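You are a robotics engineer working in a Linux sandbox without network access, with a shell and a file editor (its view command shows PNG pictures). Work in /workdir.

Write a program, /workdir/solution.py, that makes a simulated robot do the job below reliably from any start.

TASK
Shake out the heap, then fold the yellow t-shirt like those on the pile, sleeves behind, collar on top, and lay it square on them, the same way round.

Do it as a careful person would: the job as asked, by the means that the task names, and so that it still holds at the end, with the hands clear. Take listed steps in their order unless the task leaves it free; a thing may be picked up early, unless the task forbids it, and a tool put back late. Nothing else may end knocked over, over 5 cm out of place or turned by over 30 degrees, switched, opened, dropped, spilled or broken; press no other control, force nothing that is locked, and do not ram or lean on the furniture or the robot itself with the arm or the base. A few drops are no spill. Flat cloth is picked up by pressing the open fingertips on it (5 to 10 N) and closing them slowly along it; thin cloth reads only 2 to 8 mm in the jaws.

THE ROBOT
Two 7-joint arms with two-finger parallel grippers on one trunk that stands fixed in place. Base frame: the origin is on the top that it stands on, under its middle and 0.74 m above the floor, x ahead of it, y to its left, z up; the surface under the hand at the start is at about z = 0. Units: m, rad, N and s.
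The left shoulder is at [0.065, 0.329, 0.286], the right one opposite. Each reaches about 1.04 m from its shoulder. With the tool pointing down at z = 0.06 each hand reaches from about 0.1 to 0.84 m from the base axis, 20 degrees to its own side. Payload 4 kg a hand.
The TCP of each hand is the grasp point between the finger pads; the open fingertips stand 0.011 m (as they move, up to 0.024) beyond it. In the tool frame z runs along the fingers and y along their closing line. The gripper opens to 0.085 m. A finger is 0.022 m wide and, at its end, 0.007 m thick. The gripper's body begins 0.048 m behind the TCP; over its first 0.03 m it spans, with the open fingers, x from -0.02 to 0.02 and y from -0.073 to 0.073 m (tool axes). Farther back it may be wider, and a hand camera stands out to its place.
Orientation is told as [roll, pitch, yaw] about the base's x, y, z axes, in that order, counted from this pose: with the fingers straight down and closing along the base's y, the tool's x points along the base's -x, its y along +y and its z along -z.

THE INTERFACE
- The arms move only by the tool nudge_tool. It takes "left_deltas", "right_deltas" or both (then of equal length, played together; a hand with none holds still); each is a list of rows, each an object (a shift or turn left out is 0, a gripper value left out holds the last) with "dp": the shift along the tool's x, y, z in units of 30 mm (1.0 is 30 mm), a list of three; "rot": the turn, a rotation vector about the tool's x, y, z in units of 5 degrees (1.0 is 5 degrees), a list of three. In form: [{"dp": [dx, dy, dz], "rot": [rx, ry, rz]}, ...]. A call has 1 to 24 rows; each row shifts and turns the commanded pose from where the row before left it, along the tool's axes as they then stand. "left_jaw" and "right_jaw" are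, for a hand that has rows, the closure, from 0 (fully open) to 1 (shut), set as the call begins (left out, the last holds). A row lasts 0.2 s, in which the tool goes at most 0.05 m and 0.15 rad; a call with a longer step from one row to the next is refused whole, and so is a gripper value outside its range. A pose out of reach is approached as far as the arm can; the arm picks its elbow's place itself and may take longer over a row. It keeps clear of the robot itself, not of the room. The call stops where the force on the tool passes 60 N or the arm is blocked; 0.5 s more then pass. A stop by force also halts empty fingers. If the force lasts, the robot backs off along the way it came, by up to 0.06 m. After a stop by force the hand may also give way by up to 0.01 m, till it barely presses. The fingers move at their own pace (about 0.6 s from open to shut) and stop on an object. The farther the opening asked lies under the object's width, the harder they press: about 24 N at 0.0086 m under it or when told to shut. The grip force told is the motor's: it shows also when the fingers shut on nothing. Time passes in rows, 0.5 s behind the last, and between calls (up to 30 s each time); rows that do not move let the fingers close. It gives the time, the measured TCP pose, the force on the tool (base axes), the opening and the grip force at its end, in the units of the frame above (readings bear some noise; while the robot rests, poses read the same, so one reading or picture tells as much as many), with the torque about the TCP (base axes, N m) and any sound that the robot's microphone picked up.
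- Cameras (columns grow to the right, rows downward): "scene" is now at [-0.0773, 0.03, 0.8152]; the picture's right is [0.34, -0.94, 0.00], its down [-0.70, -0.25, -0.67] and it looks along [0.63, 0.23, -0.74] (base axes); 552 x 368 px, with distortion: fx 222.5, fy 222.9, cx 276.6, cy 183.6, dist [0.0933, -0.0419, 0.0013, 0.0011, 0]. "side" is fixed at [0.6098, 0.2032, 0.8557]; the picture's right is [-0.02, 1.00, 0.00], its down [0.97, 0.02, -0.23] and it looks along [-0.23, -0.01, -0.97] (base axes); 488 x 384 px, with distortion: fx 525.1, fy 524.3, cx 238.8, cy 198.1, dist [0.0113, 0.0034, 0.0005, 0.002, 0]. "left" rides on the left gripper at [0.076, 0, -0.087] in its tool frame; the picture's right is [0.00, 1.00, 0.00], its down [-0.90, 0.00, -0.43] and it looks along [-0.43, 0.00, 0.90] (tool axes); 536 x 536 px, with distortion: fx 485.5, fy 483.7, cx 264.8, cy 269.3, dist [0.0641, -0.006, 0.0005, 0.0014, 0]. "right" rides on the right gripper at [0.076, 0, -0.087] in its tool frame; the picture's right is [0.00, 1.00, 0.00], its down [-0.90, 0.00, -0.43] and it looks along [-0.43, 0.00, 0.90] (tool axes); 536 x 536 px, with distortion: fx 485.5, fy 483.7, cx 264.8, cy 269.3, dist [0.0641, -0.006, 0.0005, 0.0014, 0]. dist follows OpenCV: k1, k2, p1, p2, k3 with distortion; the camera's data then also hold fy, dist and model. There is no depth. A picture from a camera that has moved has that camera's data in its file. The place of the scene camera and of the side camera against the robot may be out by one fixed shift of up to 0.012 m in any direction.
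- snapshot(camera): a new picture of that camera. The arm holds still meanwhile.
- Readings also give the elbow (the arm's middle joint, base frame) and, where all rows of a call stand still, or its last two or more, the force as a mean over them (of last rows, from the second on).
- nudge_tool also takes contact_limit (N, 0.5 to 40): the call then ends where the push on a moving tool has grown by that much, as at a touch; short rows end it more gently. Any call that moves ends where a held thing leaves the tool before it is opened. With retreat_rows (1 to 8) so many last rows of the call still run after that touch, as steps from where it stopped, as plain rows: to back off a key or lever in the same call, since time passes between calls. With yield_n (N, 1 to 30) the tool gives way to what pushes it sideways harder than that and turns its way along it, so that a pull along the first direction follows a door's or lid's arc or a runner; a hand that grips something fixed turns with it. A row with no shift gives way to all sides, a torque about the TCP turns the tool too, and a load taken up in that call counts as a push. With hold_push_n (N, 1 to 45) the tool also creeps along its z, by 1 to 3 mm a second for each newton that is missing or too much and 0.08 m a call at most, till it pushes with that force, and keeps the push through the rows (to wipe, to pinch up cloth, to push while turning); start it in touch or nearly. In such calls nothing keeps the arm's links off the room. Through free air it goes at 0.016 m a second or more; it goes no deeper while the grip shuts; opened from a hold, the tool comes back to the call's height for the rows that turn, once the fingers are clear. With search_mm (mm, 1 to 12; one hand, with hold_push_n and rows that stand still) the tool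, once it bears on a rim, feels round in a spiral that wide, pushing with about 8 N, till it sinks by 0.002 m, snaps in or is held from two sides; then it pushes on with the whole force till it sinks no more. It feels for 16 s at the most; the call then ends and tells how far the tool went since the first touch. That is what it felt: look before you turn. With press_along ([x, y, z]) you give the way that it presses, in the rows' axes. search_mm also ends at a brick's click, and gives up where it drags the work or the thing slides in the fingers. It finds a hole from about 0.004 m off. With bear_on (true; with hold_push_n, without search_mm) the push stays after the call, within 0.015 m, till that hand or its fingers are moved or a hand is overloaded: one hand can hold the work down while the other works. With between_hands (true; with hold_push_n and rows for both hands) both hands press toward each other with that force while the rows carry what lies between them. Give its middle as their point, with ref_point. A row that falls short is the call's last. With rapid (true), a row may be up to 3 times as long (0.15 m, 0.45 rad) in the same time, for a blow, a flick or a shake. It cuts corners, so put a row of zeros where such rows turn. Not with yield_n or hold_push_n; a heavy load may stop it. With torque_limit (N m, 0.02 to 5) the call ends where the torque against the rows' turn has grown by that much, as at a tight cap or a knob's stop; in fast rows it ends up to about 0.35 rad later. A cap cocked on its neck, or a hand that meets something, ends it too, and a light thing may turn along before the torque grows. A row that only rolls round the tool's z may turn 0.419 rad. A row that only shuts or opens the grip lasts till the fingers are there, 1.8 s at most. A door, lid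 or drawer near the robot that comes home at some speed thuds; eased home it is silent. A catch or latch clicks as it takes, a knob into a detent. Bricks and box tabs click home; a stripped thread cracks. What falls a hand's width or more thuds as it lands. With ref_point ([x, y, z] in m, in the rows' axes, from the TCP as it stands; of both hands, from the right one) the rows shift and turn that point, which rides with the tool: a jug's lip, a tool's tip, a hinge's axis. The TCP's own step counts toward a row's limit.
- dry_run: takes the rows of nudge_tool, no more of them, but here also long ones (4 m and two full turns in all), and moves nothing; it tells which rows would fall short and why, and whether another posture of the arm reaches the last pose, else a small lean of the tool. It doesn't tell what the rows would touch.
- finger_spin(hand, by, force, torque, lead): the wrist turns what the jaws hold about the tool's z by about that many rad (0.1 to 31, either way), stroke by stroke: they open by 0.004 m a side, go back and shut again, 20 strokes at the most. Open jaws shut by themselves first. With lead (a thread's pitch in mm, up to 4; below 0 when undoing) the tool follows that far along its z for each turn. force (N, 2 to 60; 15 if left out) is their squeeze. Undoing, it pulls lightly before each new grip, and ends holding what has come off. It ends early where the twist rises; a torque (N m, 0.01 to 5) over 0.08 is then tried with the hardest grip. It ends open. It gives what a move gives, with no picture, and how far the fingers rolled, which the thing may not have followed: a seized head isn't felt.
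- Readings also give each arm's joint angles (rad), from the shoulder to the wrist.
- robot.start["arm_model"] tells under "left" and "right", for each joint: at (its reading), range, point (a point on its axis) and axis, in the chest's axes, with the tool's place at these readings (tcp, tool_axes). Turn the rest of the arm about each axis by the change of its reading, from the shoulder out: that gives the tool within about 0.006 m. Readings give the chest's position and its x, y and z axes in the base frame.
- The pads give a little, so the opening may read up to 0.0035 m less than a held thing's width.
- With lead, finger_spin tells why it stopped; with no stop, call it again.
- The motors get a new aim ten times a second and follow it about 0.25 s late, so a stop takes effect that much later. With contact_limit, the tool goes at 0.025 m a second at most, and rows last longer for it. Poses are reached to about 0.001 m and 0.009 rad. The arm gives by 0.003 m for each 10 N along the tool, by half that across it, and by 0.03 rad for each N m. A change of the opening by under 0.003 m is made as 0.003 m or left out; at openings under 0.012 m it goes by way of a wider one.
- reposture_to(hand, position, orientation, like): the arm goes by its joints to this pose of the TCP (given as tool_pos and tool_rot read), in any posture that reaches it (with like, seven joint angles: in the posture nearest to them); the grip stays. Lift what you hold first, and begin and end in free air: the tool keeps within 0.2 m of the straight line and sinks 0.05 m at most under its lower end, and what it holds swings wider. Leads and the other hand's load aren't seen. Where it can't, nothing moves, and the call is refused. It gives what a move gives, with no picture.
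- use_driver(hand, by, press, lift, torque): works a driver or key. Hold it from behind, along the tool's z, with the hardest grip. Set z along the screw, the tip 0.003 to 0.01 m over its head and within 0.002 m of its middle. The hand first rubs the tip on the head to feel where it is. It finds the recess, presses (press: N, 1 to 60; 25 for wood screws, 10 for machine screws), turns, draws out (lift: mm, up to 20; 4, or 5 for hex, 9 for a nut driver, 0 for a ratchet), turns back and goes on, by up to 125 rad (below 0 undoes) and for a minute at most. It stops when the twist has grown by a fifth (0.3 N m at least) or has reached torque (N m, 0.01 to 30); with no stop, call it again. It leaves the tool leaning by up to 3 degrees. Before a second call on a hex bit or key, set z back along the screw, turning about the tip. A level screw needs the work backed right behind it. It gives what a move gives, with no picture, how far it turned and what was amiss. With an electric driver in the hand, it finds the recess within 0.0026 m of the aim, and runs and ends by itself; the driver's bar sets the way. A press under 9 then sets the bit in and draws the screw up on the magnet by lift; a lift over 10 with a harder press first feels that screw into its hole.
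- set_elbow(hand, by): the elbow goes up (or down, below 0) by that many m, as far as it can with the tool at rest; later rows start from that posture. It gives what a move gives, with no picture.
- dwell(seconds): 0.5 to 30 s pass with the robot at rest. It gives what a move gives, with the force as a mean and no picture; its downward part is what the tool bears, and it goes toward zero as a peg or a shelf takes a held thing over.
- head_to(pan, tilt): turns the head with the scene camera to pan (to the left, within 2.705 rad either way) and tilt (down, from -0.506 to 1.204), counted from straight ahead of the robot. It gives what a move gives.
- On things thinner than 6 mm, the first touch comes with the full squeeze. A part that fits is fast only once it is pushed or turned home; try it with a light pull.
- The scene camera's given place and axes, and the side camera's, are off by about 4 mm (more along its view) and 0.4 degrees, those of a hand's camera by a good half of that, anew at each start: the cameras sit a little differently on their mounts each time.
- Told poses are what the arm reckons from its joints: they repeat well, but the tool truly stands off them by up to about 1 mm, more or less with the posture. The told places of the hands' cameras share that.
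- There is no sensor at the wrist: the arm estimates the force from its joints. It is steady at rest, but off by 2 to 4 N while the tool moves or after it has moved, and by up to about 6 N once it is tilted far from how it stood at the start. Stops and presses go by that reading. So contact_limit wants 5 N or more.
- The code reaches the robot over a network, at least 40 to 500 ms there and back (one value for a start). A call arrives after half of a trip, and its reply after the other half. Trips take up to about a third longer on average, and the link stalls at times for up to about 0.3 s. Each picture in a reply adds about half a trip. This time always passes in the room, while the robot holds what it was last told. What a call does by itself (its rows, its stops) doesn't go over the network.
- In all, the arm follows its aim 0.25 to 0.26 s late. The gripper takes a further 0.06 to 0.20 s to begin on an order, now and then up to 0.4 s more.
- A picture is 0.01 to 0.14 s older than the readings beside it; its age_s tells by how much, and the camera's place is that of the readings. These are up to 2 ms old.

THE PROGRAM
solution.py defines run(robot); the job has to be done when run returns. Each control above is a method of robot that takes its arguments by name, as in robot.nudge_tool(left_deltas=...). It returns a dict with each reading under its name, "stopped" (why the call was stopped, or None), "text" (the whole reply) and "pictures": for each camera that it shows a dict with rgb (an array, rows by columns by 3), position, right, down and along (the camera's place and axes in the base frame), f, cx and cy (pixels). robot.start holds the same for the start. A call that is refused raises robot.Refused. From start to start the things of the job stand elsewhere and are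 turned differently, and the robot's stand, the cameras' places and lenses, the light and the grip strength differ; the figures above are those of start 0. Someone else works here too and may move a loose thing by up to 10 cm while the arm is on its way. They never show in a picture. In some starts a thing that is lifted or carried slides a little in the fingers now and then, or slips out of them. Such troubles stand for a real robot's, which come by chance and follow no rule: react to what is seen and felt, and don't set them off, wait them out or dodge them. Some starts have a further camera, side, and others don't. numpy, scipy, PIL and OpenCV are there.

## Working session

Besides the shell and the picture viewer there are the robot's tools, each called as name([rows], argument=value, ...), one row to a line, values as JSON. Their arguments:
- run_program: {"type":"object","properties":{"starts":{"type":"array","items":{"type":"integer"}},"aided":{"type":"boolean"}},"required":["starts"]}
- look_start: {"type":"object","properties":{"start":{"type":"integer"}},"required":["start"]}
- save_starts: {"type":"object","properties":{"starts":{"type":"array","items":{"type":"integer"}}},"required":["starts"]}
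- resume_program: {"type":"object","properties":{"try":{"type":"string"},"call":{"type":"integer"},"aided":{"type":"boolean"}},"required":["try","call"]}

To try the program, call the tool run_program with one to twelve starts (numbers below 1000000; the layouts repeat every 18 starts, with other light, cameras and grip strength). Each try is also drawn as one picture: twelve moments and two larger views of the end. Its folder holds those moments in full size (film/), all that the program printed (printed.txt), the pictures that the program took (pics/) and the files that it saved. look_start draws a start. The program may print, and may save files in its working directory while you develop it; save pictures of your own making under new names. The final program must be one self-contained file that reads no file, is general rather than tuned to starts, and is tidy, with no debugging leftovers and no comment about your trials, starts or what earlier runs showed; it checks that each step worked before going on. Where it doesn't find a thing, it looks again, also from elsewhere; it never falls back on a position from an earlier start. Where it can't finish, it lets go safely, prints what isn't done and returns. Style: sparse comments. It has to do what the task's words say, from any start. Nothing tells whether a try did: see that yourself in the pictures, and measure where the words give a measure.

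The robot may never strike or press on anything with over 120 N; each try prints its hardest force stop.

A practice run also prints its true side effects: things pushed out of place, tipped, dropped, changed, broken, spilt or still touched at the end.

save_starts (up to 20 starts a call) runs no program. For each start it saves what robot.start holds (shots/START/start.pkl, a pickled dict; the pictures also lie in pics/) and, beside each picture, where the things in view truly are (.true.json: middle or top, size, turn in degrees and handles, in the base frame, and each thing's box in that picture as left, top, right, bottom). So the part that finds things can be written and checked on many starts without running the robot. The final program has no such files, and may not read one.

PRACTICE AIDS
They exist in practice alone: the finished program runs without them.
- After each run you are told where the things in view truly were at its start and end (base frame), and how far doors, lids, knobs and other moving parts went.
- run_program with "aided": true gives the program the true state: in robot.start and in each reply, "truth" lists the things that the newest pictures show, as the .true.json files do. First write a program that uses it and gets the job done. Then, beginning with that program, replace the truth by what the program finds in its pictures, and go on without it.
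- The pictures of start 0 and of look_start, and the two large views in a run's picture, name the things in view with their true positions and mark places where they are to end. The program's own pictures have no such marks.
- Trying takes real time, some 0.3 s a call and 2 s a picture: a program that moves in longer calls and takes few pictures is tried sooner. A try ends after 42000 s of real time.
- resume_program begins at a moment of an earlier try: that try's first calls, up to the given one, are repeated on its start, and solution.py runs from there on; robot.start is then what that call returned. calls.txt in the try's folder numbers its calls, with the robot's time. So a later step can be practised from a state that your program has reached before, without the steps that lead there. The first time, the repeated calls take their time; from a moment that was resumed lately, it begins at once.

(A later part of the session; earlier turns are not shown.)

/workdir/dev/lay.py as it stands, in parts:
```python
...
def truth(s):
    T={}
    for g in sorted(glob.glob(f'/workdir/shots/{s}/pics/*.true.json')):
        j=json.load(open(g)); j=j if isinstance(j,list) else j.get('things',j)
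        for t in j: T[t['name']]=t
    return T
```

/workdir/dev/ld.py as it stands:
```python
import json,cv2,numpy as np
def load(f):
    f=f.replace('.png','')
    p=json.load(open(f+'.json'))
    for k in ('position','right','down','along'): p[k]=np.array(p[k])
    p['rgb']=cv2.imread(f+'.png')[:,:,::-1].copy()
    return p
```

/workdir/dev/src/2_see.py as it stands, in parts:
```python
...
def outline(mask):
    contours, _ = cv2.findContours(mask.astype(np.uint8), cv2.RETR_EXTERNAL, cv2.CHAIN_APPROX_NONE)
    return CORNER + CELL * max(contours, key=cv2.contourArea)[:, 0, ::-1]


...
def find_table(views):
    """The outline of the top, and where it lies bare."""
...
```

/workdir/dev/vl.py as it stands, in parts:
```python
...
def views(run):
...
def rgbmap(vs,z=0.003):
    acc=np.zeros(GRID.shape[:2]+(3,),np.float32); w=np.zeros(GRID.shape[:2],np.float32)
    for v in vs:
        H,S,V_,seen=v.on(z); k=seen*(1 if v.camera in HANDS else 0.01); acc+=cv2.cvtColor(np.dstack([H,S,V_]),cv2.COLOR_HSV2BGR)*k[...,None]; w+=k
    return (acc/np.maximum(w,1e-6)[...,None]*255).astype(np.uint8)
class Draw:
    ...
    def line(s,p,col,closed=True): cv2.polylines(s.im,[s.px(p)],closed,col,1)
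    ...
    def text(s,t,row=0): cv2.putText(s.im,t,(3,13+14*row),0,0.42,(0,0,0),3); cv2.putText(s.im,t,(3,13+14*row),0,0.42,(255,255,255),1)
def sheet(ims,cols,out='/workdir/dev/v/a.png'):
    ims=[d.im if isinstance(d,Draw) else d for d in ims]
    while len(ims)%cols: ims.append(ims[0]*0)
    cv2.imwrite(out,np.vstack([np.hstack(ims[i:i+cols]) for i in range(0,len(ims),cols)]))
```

```bash
cd /workdir; cat dev/fake.py dev/t1.py dev/vl.py dev/lay.py
```

```text
# joint-level stand-in for catching programming errors before a real try
import pickle,json,numpy as np,math,os,sys
from scipy.spatial.transform import Rotation as Rot
from kin import Arm
import lay
DOWN=np.diag([-1.,1,-1]); H=('left','right')
class Refused(Exception): pass
class Fake:
    Refused=Refused
    def __init__(s,S,mod,world=None):
        s.start=pickle.load(open(f'/workdir/shots/{S%18}/start.pkl','rb')); s.m=mod
        s.start['truth']=list(lay.truth(S%18).values())
        s.arm={h:Arm(s.start['arm_model'][h],np.array(s.start['chest position'])) for h in H}
        s.q={h:np.array(s.start[h+'_joint angles']) for h in H}; s.w={h:0.085 for h in H}; s.F={h:0 for h in H}
        s.aim={h:s.arm[h].fk(s.q[h])[:2] for h in H}; s.t=0; s.world=world
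    def ik(s,h,q,p,R,like=None,n=25):
        a=s.arm[h]; q=q.copy()
        for i in range(n):
            t,S,P,A=a.fk(q); e=np.r_[p-t,Rot.from_matrix(R@S.T).as_rotvec()*0.3]
            if np.abs(e).max()<2e-4 and (like is None or i>n-10): break
            J=np.r_[np.cross(A,t-P).T,A.T*0.3]
            free=np.ones(7)
            for _ in range(2):
                Jf=J*free; G=Jf.T@np.linalg.inv(Jf@Jf.T+1e-4*np.eye(6)); d=G@e
                if like is not None and i<n-15: d+=(np.eye(7)-G@Jf)@(like-q)*0.5*free
                d*=min(1,0.25/np.abs(d).max())
                hit=(q+d<a.rng[:,0])|(q+d>a.rng[:,1])
                if not hit.any(): break
                free[hit]=0
            q=np.clip(q+d,a.rng[:,0],a.rng[:,1])
        t,S,_,_=a.fk(q)
        return q,np.linalg.norm(p-t),Rot.from_matrix(R@S.T).magnitude()
    def state(s,text='',stopped=None):
        st=dict(s.start,text=text,stopped=stopped,time=s.t); st.pop('pictures')
        for h in H:
            t,R,P,_=s.arm[h].fk(s.q[h])
            st[h+'_tool_pos']=t.round(4).tolist(); st[h+'_tool_rot']=Rot.from_matrix(R@DOWN).as_euler('xyz').round(4).tolist()
            st[h+'_joint angles']=s.q[h].tolist(); st[h+'_elbow']=P[3].tolist(); st[h+'_grip_width']=s.w[h]; st[h+'_force']=[0,0,s.F[h]]
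        return st
    def tip(s,h):
        t,R,_,_=s.arm[h].fk(s.q[h]); return t+0.0237*R[:,2]
    def nudge_tool(s,**kw):
        m=s.m; text=''; lim=3 if kw.get('rapid') else 1
        hands=[h for h in H if kw.get(h+'_deltas')]; n=len(kw[hands[0]+'_deltas']); assert 1<=n<=24 and all(len(kw[h+'_deltas'])==n for h in hands)
        for h in hands:
            s.F[h]=7 if 'hold_push_n' in kw else 0
            if h+'_jaw' in kw:
                assert 0<=kw[h+'_jaw']<=1; w=0.085*(1-kw[h+'_jaw'])
                if s.world: w=s.world.jaw(s,h,w)
                s.w[h]=w
        worst=1
        for i in range(n):
            short=False
            for h in hands:
                r=kw[h+'_deltas'][i]; p,R=s.aim[h]
                d=np.array(r.get('dp',[0,0,0]))*.03;w=np.radians(np.array(r.get('rot',[0,0,0]))*5)
                assert np.linalg.norm(d)<=.05*lim and np.linalg.norm(w)<=.15*lim,(d,w)
                s.aim[h]=p+R@d,R@Rot.from_rotvec(w).as_matrix()
                s.q[h],ep,er=s.ik(h,s.q[h],*s.aim[h])
                if ep>0.006 or er>0.05: short=True; text+=f'\nWARN {h} hand out of reach row {i+1} {ep:.3f} {er:.2f}'
                if s.tip(h)[2]<-0.004 and s.w[h]<0.06: text+=f'\nWARN {h} under the table'
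            st=s.state(); q=[m.to_pose(h,np.array(st[h+'_tool_pos']),s.arm[h].fk(s.q[h])[1],s.q[h][6]) for h in H]
            worst=min(worst,m.clearance(*q))
            if s.world: s.world.step(s)
            s.t+=0.2
            if short:
                for h in hands: s.aim[h]=s.arm[h].fk(s.q[h])[:2]
                break
        if worst<0.012: text+=f'\nWARN clearance {worst:.3f}'
        s.t+=0.7
        return s.state(text)
    def reposture_to(s,hand,position,orientation,like):
        R=Rot.from_euler('xyz',orientation).as_matrix()@DOWN; like=np.array(like)
        q,ep,er=s.ik(hand,like,np.array(position),R,like,60)
        if ep>0.003: raise Refused('no')
        s.q[hand]=q; s.aim[hand]=(np.array(position),R); s.t+=2; return s.state()
    def snapshot(s,camera):
        p=dict(s.start['pictures'][camera])
        if camera in H:
            t,R,_,_=s.arm[camera].fk(s.q[camera])
            p.update(position=t+R@[0.076,0,-0.087],right=R[:,1],down=R@[-0.903,0,-0.43],along=R@[-0.43,0,0.903])
        if s.world: p['rgb']=s.world.render(p)
        return dict(s.state(),pictures={camera:p})
    def head_to(s,pan,tilt): return s.state()
    def dwell(s,seconds): return s.state()
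import sys,os; sys.path.insert(0,'/workdir'); sys.path.insert(0,'/workdir/dev')
import importlib, fake
for S in map(int,sys.argv[1:]):
    d=f'/tmp/f_start{S}'; os.makedirs(d,exist_ok=True); os.chdir(d)
    import solution as m; importlib.reload(m)
    m.run(fake.Fake(S,m)); print(S,os.popen('grep -c . log.txt; grep -E "WARN|REFUSED" log.txt').read().strip())
# load the views of a run with the readings from its log
import sys,glob,re,json,os
sys.path.insert(0,'/workdir/dev')
exec(''.join(open(f).read() for f in sorted(glob.glob('/workdir/dev/src/[1-7]*.py'))))
from ld import load
import lay
def views(run):
    pics=sorted(f for f in glob.glob(run+'/pics/*.png') if not os.path.basename(f).startswith('000_')); out=[]; rd={}; k=0; tag=''
    for line in open(run+'/log.txt'):
        m=re.match(r'\s+([lr]) (\[.*?\]) (\[.*?\])',line)
        if m:
            h={'l':'left','r':'right'}[m[1]]; q=np.r_[json.loads(m[2]),np.radians(json.loads(m[3]))]; R=axes(q)
            rd=dict(rd); rd[h+'_tool_pos']=q[:3]; rd[h+'_tool_rot']=Rotation.from_matrix(R@DOWN).as_euler('xyz'); rd[h+'_elbow']=posture(h,q,R)[0]
        m=re.match(r'(\d+) snap (\w+)',line)
        if m and k<len(pics):
            v=View(m[2],load(pics[k]),rd); v.n=int(m[1]); v.file=pics[k]; v.tag=tag; out.append(v); k+=1
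        m=re.match(r'\d+ \[.*?\] \w+ (\S*)',line)
        if m: tag=m[1]
    return out
def rgbmap(vs,z=0.003):
    acc=np.zeros(GRID.shape[:2]+(3,),np.float32); w=np.zeros(GRID.shape[:2],np.float32)
    for v in vs:
        H,S,V_,seen=v.on(z); k=seen*(1 if v.camera in HANDS else 0.01); acc+=cv2.cvtColor(np.dstack([H,S,V_]),cv2.COLOR_HSV2BGR)*k[...,None]; w+=k
    return (acc/np.maximum(w,1e-6)[...,None]*255).astype(np.uint8)
class Draw:
    def __init__(s,im,c,half,scale):
        s.c=np.array(c[:2]); s.half=half; s.k=scale/CELL; n=int(2*half*s.k)
        X,Y=np.meshgrid(s.c[0]+half-np.arange(n)/s.k,s.c[1]+half-np.arange(n)/s.k,indexing='ij')
        s.im=cv2.remap(im,((Y-CORNER[1])/CELL).astype(np.float32),((X-CORNER[0])/CELL).astype(np.float32),cv2.INTER_LINEAR)
    def px(s,p): p=np.array(p)[...,:2]; return np.int32(np.round((s.c+s.half-p)*s.k))[...,::-1].copy()
    def line(s,p,col,closed=True): cv2.polylines(s.im,[s.px(p)],closed,col,1)
    def dot(s,p,col,r=3): cv2.circle(s.im,tuple(int(a) for a in s.px(p)),r,col,-1)
    def text(s,t,row=0): cv2.putText(s.im,t,(3,13+14*row),0,0.42,(0,0,0),3); cv2.putText(s.im,t,(3,13+14*row),0,0.42,(255,255,255),1)
def sheet(ims,cols,out='/workdir/dev/v/a.png'):
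    ims=[d.im if isinstance(d,Draw) else d for d in ims]
    while len(ims)%cols: ims.append(ims[0]*0)
    cv2.imwrite(out,np.vstack([np.hstack(ims[i:i+cols]) for i in range(0,len(ims),cols)]))
import json,glob,math,numpy as np
def truth(s):
    T={}
    for g in sorted(glob.glob(f'/workdir/shots/{s}/pics/*.true.json')):
        j=json.load(open(g)); j=j if isinstance(j,list) else j.get('things',j)
        for t in j: T[t['name']]=t
    return T
```

View /workdir/runs/006_start141/film.png

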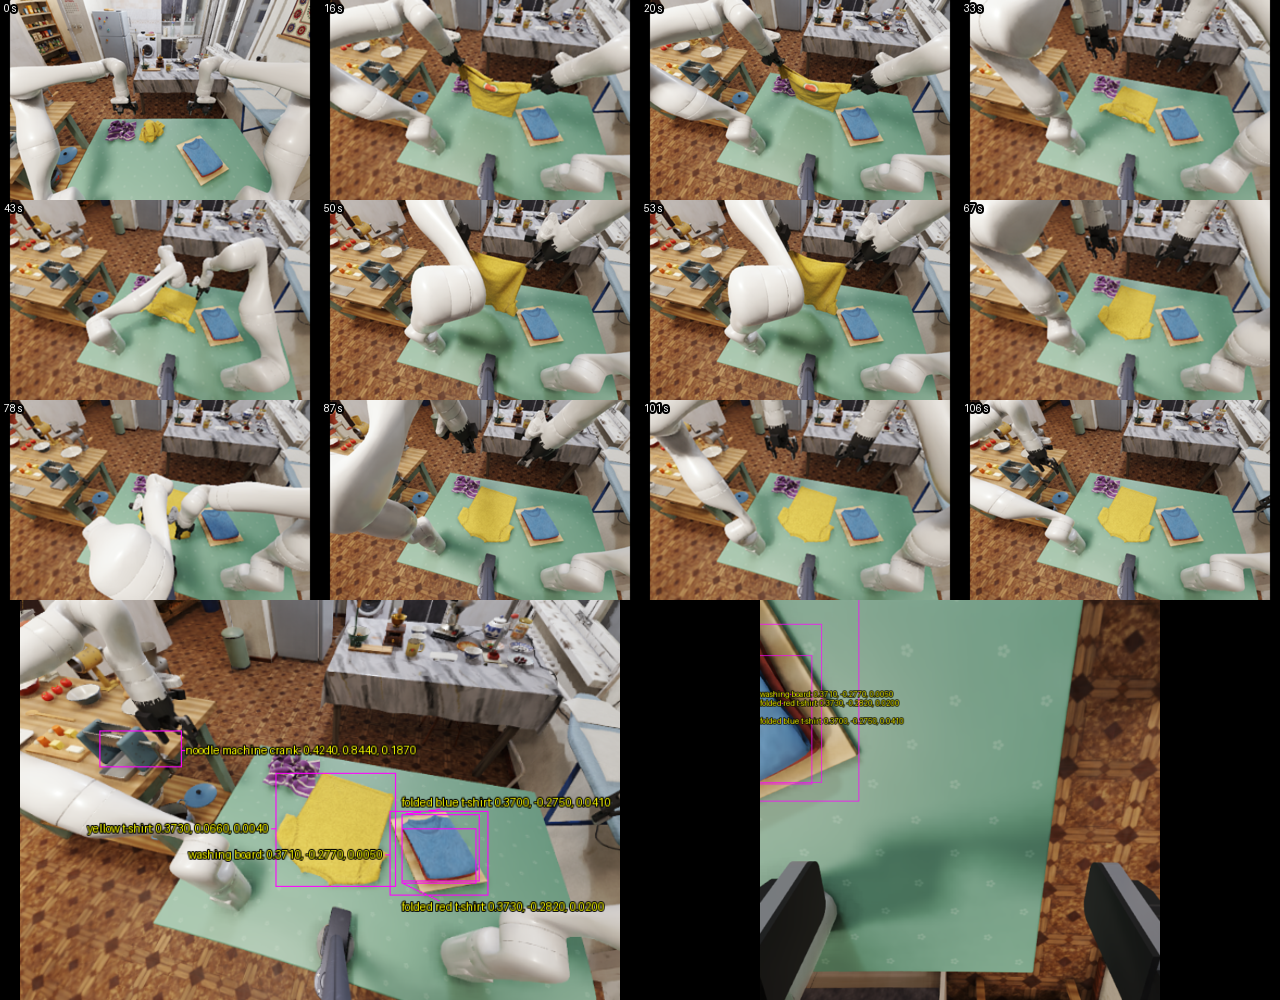

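```bash
cd /workdir; cat dev/e.py; cat dev/p1.py; python3 -c "
import sys; sys.path.insert(0,'dev'); import lay,json
T=lay.truth(10)
for k,v in T.items(): print(k,json.dumps(v)[:700])
"
```

```text
def tee(g):
    return [t for t in g.last['truth'] if 'yellow' in t['name']][0]
def pinch(g, pts, close, w=0.035, later=None, thick=0.002, pics=False, slack=0.5):
    low,cost=choose({h:pinch_options(h,pts[h],close[h],slack,later[h] if later else (),g.aim[h]) for h in pts})
    print('pinch',pts,cost)
    over={h:raised(low[h],0.14) for h in pts}
    g.fast(over,jaws={h:w for h in pts},tag='over')
    g.go({h:[raised(low[h],0.02),raised(low[h],thick+0.002),raised(low[h],thick-0.001)] for h in pts},step=[0.045,0.01,0.002],tag='down')
    if any(not 4<g.last[h+'_force'][2]<12 for h in pts):
        g.call({h:[g.aim[h]]*3 for h in pts},hold_push_n=7,tag='press')
    if pics:
        for h in pts: g.snap(h)
    g.jaw({h:0 for h in pts})
    return {h:low[h][3] for h in pts}
def relay(g, pts, close, end, u, span, hang, shake, w=0.035, drag=0.06, step=0.045, hold=None):
    """end: middle of the held edge at the end; u: drag direction"""
    n=perp(u)
    if n@(pts['left']-pts['right'])<0: n=-n
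    turn=wrap(bearing(n)-bearing(pts['left']-pts['right']))
    start=end-u*(hang+drag)
    hold=(start+end)/2 if hold is None else hold
    off={h:SIDE[h]*n*span/2 for h in HANDS}
    yaw=pinch(g,pts,close,w,{h:[(c+off[h],turn) for c in (start,end)] for h in HANDS},pics=True)
    def at(c,z,lean=V(0,0),more=0): return choose({h:free_options(h,c+off[h],z,yaw[h]+turn,lean+more*unit(c+off[h]-SHOULDER[h][:2])) for h in HANDS})[0]
    seq=route
    top=hang+0.05
    g.go(seq(choose({h:free_options(h,pts[h],0.12,yaw[h]) for h in HANDS})[0],at(hold,top,more=0.5)),tag='lift')
    g.snap('scene');g.truth()
    if shake=='v': sh=[at(hold,top+dz,more=0.5) for dz in (0.09,-0.03,0.09,-0.03,0.09,0)]
    if shake=='h': sh=[at(hold+u*d,top,more=0.5) for d in (0.05,-0.05,0.05,-0.05,0.05,0)]
    if shake:
        g.fast(seq(*sh),step=0.149,turn=0.44,tag='shake')
        g.snap('scene');g.truth()
    g.go(seq(at(start,hang+0.02,more=0.3),at(start+u*0.05,hang-0.04,more=0.3),at(end-u*0.04,0.03,-u*0.3),at(end,0.005,-u*0.5)),step=[0.045,step,step,0.02],tag='lay')
    g.go({h:[raised(g.aim[h],0.003),raised(g.aim[h],0.006),raised(g.aim[h],0.009)] for h in HANDS},jaws={h:0.03 for h in HANDS},tag='open')
    g.go(seq(at(end+u*0.015,0.04,-u*0.4),at(end+u*0.015,0.15)),tag='away')
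def look(g,c):
    g.fast(choose({h:free_options(h,c+V(0.0,SIDE[h]*0.15),0.42,SIDE[h]*math.pi,V(-0.1,0)) for h in HANDS})[0],jaws={h:0.085 for h in HANDS},tag='look')
    g.snap('left');g.snap('right')
    g.fast(choose({h:free_options(h,V(0.35,SIDE[h]*0.55),0.3,SIDE[h]*math.pi) for h in HANDS})[0],tag='aside')
    g.snap('scene');g.snap('side');g.truth()
def run(robot):
    g=Rig(robot); g.log()
    S=int(os.getcwd().split('start')[-1].split('_')[0]); v=(S-15)//18
    g.head(0.25,0.95)
    t=tee(g); c=np.array(t['own_corners'])[:,:2]; neck=V(*t['neck'][:2])
    u=heading(rad(-11)); n=perp(u); collar=V(0.2,0.11); hem=collar+0.41*u; mid=(collar+hem)/2
    pr,pl=c[2].copy(),c[3].copy()
    # heap frame: a from corner 2 to corner 3
    a=unit(pl-pr); b=perp(a)*np.sign(perp(a)@(neck-pr))
    kind=v%4; shake='vh'[v//4%2]
    span=0.37; hang=0.30
    if kind==1: pr=pr+a*0.008+b*0.05; span=0.39; hang=0.34
    if kind==2: pr=pr+a*0.008+b*0.05; pl=pl-a*0.045+b*0.075; span=0.36; hang=0.36
    if kind==3: pl=pl+a*0.015; pr=pr-a*0.005; span=0.41
    if v>=8:
        relay(g,dict(left=pl,right=pr),dict(left=a,right=a),hem-u*0.04,u,span,hang,shake,hold=mid)
        look(g,mid); return
    relay(g,dict(left=pl,right=pr),dict(left=a,right=a),hem-u*hang,-u,span,hang,shake,hold=mid,drag=0.05)
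    look(g,mid)
    c=np.array(tee(g)['own_corners'])[:,:2]
    pl,pr=(c[0],c[1]) if c[0][1]>c[1][1] else (c[1],c[0])
    m=unit(pl-pr); d=-perp(m)
    relay(g,dict(left=pl+d*0.01,right=pr+d*0.01),dict(left=d,right=d),hem,u,0.29,0.41,shake,hold=mid,drag=0.04)
    look(g,mid)
    t=tee(g); c=np.array(t['own_corners'])[:,:2]; neck=V(*t['neck'][:2])
    d=unit((c[0]+c[1])/2-neck); m=perp(d)
    half=(0.09,0.11,0.13,0.11)[kind]
    p=neck+d*(half-0.09)*0.3
    relay(g,dict(left=p+m*half,right=p-m*half),dict(left=d,right=d),collar,-u,2*half,0.41,None,hold=mid,drag=0.05)
    look(g,mid)
exec(open('lib.py').read())
from lay import *; from geo import *; from ld import *
import sys
res=0.01
def free_map(s):
    T=truth(s)
    seen=None
    X,Y=np.meshgrid(np.arange(1.0,-0.2,-res),np.arange(0.8,-0.7,-res),indexing='ij')
    g=np.zeros(X.shape,bool)
    for cam in ('scene','side'):
        im=ortho(load(f'../shots/{s}/pics/000_{cam}'),-0.2,1.0,-0.7,0.8,res).astype(float)
        g|=(im[...,1]>im[...,0]*1.08)&(im[...,1]>im[...,2]*1.03)
    g=cv2.morphologyEx(g.astype(np.uint8),cv2.MORPH_OPEN,np.ones((3,3)))
    n,lab,st,_=cv2.connectedComponentsWithStats(g); g=lab==1+st[1:,4].argmax()
    hull=cv2.convexHull(np.argwhere(g)[:,::-1].astype(np.int32)); table=np.zeros(X.shape,np.uint8); cv2.fillConvexPoly(table,hull,1)
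    cost=np.where(table>0,0.0,1.0)
    b=T['folded blue t-shirt']; yaw=rad([v for k,v in b.items() if 'yaw' in k or 'turn' in k][0]+90)
    P=np.stack([X,Y],-1)-b['centre'][:2]; a=P@heading(yaw); c=P@perp(heading(yaw))
    cost[(abs(a)<0.135)&(abs(c)<0.11)]=0.7; cost[(abs(a)<0.12)&(abs(c)<0.1)]=2
    tw=T['purple towel']['centre'] if 'purple towel' in T else {2:(0.82,-0.25),16:(0.598,0.273)}[s]
    cost[np.maximum(abs(X-tw[0]),abs(Y-tw[1]))<0.115]=2
    for h in HANDS: cost[np.hypot(X-0.06,Y-SHOULDER[h][1])<0.06]=4
    cost[(X<0.11)&(abs(Y)<0.05)]=4
    return cost,X,Y
def pc(h,p,d,slack): return pinch_options(h,p,d,slack)[1].min()
def pair(pa,pb,d,slack):
    return min(choose({'left':pinch_options('left',x,d,slack),'right':pinch_options('right',y,d,slack)})[1] for x,y in((pa,pb),(pb,pa)))
# shirt frame: s along collar->hem (0..0.44), t lateral
FOOT=np.array([(s,t) for s in np.arange(0.01,0.44,0.02) for t in np.arange(-0.21,0.211,0.02) if (abs(t)<0.165 or s<0.19) and s>(abs(t)-0.055)*0.35])
WT=np.where(abs(FOOT[:,1])<0.165,1,0.5)
def at(c,th,s,t): u=heading(th); return c+(s-0.22)*u+t*perp(u)
def costs(c,th):
    u=heading(th); n=perp(u); r={}
    P=lambda s,t: at(c,th,s,t)
    r['one']=[min(pc(h,P(s,k*t),n,0.4) for h in HANDS) for k in(1,-1) for s,t in((0.09,0.19),(0.42,0.145))]
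    r['two']=[pair(P(0.09,k*0.19),P(0.42,k*0.145),n,0.4) for k in(1,-1)]
    r['sh']=[pair(P(0.02,0.07),P(0.02,-0.07),u,0.4)]
    r['pk']=[pair(P(0.43,0.07),P(0.43,-0.07),u,0.4)]
    r['lay']=[choose({h:free_options(h,P(0.43,SIDE[h]*0.14),0.005,th+SIDE[h]*(math.pi/2),-0.3*u) for h in HANDS})[1]]
    return r
if __name__=='__main__':
  ims=[]
  for s in map(int,sys.argv[1:]):
    cost,X,Y=free_map(s); C=[]
    for th in np.radians(np.arange(-90,91,10)):
        u=heading(th); off=(FOOT[:,:1]-0.22)*u+FOOT[:,1:]*perp(u)
        for x in np.arange(0.2,0.7,0.02):
            for y in np.arange(-0.4,0.5,0.02):
                p=off+(x,y); i=np.clip(np.round((1.0-p[:,0])/res).astype(int),0,119); j=np.clip(np.round((0.8-p[:,1])/res).astype(int),0,149)
                o=(cost[i,j]*WT).sum()*4
                far=max(norm(at(V(x,y),th,a,b)-SHOULDER[h][:2]) for h in HANDS for a,b in((0.02,SIDE[h]*0.07),(0.43,SIDE[h]*0.1)))
                if o<150: C.append((o/15+max(far-0.7,0)*15,o,x,y,th))
    C.sort(); R=[]
    for k,o,x,y,th in C[:400:max(1,min(len(C),400)//60)]:
        r=costs(V(x,y),th); R.append((o/15+sum(r['one'])+r['sh'][0]+r['lay'][0],o,x,y,th,r))
    R.sort(key=lambda v:v[0]); R2=sorted(R,key=lambda v:v[0]+sum(v[5]['two'])+v[5]['pk'][0])
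    im=cv2.resize((255-np.clip(cost*90,0,230)).astype(np.uint8),None,fx=2,fy=2,interpolation=0); im=cv2.cvtColor(im,cv2.COLOR_GRAY2BGR)
    for r,col in((R[0],(0,0,255)),(R2[0],(255,0,0))):
        print(s,'%.1f over%.0f (%.2f,%.2f) %.0f'%(*r[:4],math.degrees(r[4])),{k:np.round(v,1).tolist() for k,v in r[5].items()})
        O=[(0,.055),(0.055,.21),(.19,.2),(.19,.16),(.44,.16)]; O=O+[(a,-b) for a,b in O[::-1]]
        p=np.array([at(V(r[2],r[3]),r[4],a,b) for a,b in O]); cv2.polylines(im,[np.int32(np.c_[(0.8-p[:,1])/res*2,(1-p[:,0])/res*2])],True,col,1)
    cv2.putText(im,str(s),(4,18),0,0.6,(0,128,0),2); ims.append(im)
  while len(ims)%6: ims.append(ims[0]*0)
  cv2.imwrite('v/a.png',np.vstack([np.hstack(ims[i:i+6]) for i in range(0,len(ims),6)]))
yellow t-shirt {"name": "yellow t-shirt", "centre": [0.595, 0.055, 0.032], "corners": [[0.682, -0.01, 0.002], [0.547, 0.168, 0.003], [0.507, 0.127, 0.004], [0.616, -0.07, 0.008]], "top_z": 0.111, "own_corners": [[0.517, 0.068, 0.001], [0.589, 0.06, 0.001], [0.622, -0.052, 0.001], [0.558, 0.142, 0.001]], "lies_open": 0.21, "neck": [0.672, 0.015, 0.005], "box": [158, 276, 315, 386]}
folded blue t-shirt {"name": "folded blue t-shirt", "centre": [0.337, -0.235, 0.041], "size": [0.189, 0.229, 0.021], "yaw": -72.0, "tilt": 0, "foot_top_z": [0.031, 0.052], "box": [68, 75, 177, 191]}
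folded red t-shirt {"name": "folded red t-shirt", "centre": [0.341, -0.236, 0.02], "size": [0.189, 0.229, 0.021], "yaw": -73.0, "tilt": 0, "foot_top_z": [0.008, 0.032], "box": [70, 86, 178, 194]}
washing board {"name": "washing board", "centre": [0.338, -0.237, 0.005], "size": [0.22, 0.27, 0.01], "yaw": -73.0, "tilt": 0, "foot_top_z": [0.0, 0.01], "box": [57, 72, 193, 213]}
purple towel {"name": "purple towel", "centre": [0.598, 0.323, 0.016], "corners": [[0.693, 0.219, 0.012], [0.684, 0.428, 0.001], [0.509, 0.428, 0.001], [0.518, 0.207, 0.001]], "top_z": 0.049, "own_corners": [[0.53, 0.197, 0.001], [0.693, 0.219, 0.012], [0.653, 0.426, 0.001], [0.509, 0.428, 0.001]], "lies_open": 0.29, "box": [322, 309, 482, 398]}
```

```bash
cd /workdir; python3 -c "
import pickle,numpy as np
s=pickle.load(open('shots/0/start.pkl','rb'))
m=s['arm_model']['left']; print(m.keys() if isinstance(m,dict) else type(m))
for j in (m['joints'] if 'joints' in m else m): print(j if not isinstance(j,dict) else j['range'])
print(s['pictures']['left'].keys())
"; cat dev/v1.py; cat dev/v2.py; sed -n 1,40p runs/007_start18/log.txt
```

```text
dict_keys(['at', 'range', 'point', 'axis', 'slides', 'tcp', 'tool_axes'])
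at
range
point
axis
slides
tcp
tool_axes
dict_keys(['position', 'right', 'down', 'along', 'f', 'cx', 'cy', 'fy', 'dist', 'model', 'age_s', 'rgb'])
from vl import *
import time
ims=[]
for run in sorted(glob.glob('../runs/007*')):
    S=int(run.split('start')[1]); T=lay.truth(S%18); vs=views(run); t0=time.time()
    top,bare=find_table(vs); t1=time.time()
    P=Pile(vs[3:5]); t2=time.time(); C=Cloth(vs[5:7],grown(top,0.05)); t3=time.time()
    b=T['folded blue t-shirt']; yaw=[v for k,v in b.items() if 'yaw' in k or 'turn' in k][0]+90
    print(S,'pile err',((P.middle-b['centre'][:2])*1000).round(),'ang %.1f'%math.degrees(wrap(bearing(P.way)-math.radians(yaw))),'top %.3f L %.3f W %.3f'%(P.top,P.length,P.width),'notch',np.round([P.notch(outline(P.mask),P.way*s) for s in(1,-1)],3),'heap %.3f'%C.area,C.whole,'t %.1f %.1f %.1f'%(t1-t0,t2-t1,t3-t2))
    d=Draw(rgbmap(vs[5:7]),C.middle,0.16,1.9); d.line(C.outline,(0,0,255)); d.text(str(S))
    for c in T['yellow t-shirt']['own_corners'][2:]: d.dot(c,(255,0,0))
    o=C.outline; D=gaps(o,o); i,j=np.unravel_index(D.argmax(),D.shape); d.dot(o[i],(255,255,255)); d.dot(o[j],(255,255,255)); d.text('%.3f'%D.max(),1)
    ims.append(d)
sheet(ims,6)
from vl import *
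import time
ims=[]; rd={h+k:v for h in HANDS for k,v in (('_tool_pos',[0,SIDE[h],0.3]),('_elbow',[0,SIDE[h],0.3]),('_tool_rot',[0,0,0]))}
for f in sorted(glob.glob('../runs/006*/pics/0[2-9]*side.png')):
    if 'start15/' in f and '024' not in f or 'start87/' in f: continue
    v=View('side',load(f),rd); top,bare=find_table([v]); C=Cloth([v],grown(top,0.02))
    t0=time.time(); F,sc=find_hem(C); d=Draw(rgbmap([v]),C.middle,0.28,0.83); d.line(C.outline,(0,0,255)); d.text(f.split('/')[2][4:]+' %.2f m%.0f'%(sc,C.motif*1e4))
    for c in corners(C): d.dot(c,(255,255,255),2)
    if F:
        G=F.fitted(C); d.text('%s A%.3f %.2fs'%(lies_flat(C,G),C.area,time.time()-t0),1); d.line([F.at(0,0.15),F.at(0,-0.15)],(255,0,0))
        if lies_flat(C,G):
            t=np.linspace(-.2,.2,41); d.line(np.r_[[G.at(0.25,-HALF-0.007),G.at(0,-HALF),G.at(0,HALF),G.at(0.25,HALF+0.007)],G.at(top_edge(t),-t)],(0,0,0))
    ims.append(d)
sheet(ims,8)
# 0.14800000000000002
1 [3.8|16] nudge look/travel 9
      l [0.3199, 0.5256, 0.4739] [199, 24, -5] F[-0.6, -0.9, -0.4] w0.0851 q[0.78, -0.58, 0.91, 1.55, 0.29, 1.53, -0.14]
      r [0.38, -0.2236, 0.4715] [-150, 15, 20] F[-0.1, -1.2, -0.3] w0.0851 q[0.4, -0.19, 0.3, 1.58, -0.26, 1.43, 0.42]
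2 [9.0|38] repos look/raise_elbows 0
      l [0.3202, 0.5251, 0.474] [200, 24, -5] F[-2.8, -0.6, -1.3] w0.0851 q[-0.89, -0.13, 0.12, 1.53, -0.39, 1.58, 0.63]
      r [0.3799, -0.2234, 0.4714] [-150, 15, 20] F[0.3, -1.4, -0.7] w0.0851 q[0.4, -0.19, 0.3, 1.58, -0.26, 1.43, 0.41]
   truth [0.596, 0.236, 0.032] [[0.518, 0.221, 0.001], [0.588, 0.239, 0.001], [0.659, 0.146, 0.001], [0.53, 0.305, 0.001]] [0.682, 0.226, 0.005] 0.21 0.111
3 snap left
4 snap right
5 snap scene
# 0.14060374456054475
6 [13.2|62] nudge look/travel 10
      l [0.3291, 0.0523, 0.3868] [130, 16, -27] F[-2.9, -0.9, -1.7] w0.0851 q[-0.26, -0.24, -0.66, 1.9, -0.54, 1.02, 0.64]
      r [0.382, -0.1029, 0.3911] [-136, 10, 26] F[-0.6, 0.3, 1.2] w0.0851 q[0.48, -0.07, 0.14, 1.76, -0.39, 1.14, 0.54]
7 [16.4|75] repos look/raise_elbows 0
      l [0.329, 0.0524, 0.3866] [130, 17, -27] F[-1.0, 0.7, -2.3] w0.0851 q[0.62, -0.19, -0.01, 1.92, -0.27, 0.91, 0.34]
      r [0.3819, -0.1031, 0.3911] [-136, 10, 26] F[-0.4, 0.4, 1.2] w0.0851 q[0.48, -0.07, 0.14, 1.77, -0.39, 1.14, 0.54]
8 snap left
9 snap right
# 0.05000000000000002
10 [19.5|91] nudge look/travel 4
      l [0.5656, 0.2967, 0.4686] [172, 25, -11] F[-1.6, -1.1, -2.4] w0.0851 q[0.26, 0.15, 0.4, 1.3, -0.3, 1.3, 0.29]
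      r [0.5742, 0.0998, 0.4675] [-136, 18, 31] F[1.1, -0.1, -0.8] w0.0851 q[0.63, 0.47, 0.11, 0.92, -0.36, 1.2, 0.25]
11 snap left
12 snap right
```

```bash
cd /workdir; python3 -c "
import pickle,numpy as np
s=pickle.load(open('shots/0/start.pkl','rb'))
print(np.array(s['arm_model']['left']['range']).round(2).tolist()); print(np.array(s['arm_model']['right']['range']).round(2).tolist())
"
cd dev; cat > v3.py <<'E'
from vl import *
ims=[]
for run in sorted(glob.glob('../runs/007*')):
    S=int(run.split('start')[1]); vs=views(run); top,bare=find_table(vs[:3])
    d=Draw(rgbmap(vs[:3]),(0.45,0.05),0.65,0.5); d.line(outline(top),(0,0,255)); d.text(str(S%18)); ims.append(d)
sheet(ims,4)
E
python3 v3.py
```

```text
[[-3.05, 3.05], [-2.2, 2.2], [-3.05, 3.05], [0.03, 2.53], [-3.05, 3.05], [-2.04, 2.04], [-3.05, 3.05]]
[[-3.05, 3.05], [-2.2, 2.2], [-3.05, 3.05], [0.03, 2.53], [-3.05, 3.05], [-2.04, 2.04], [-3.05, 3.05]]
```

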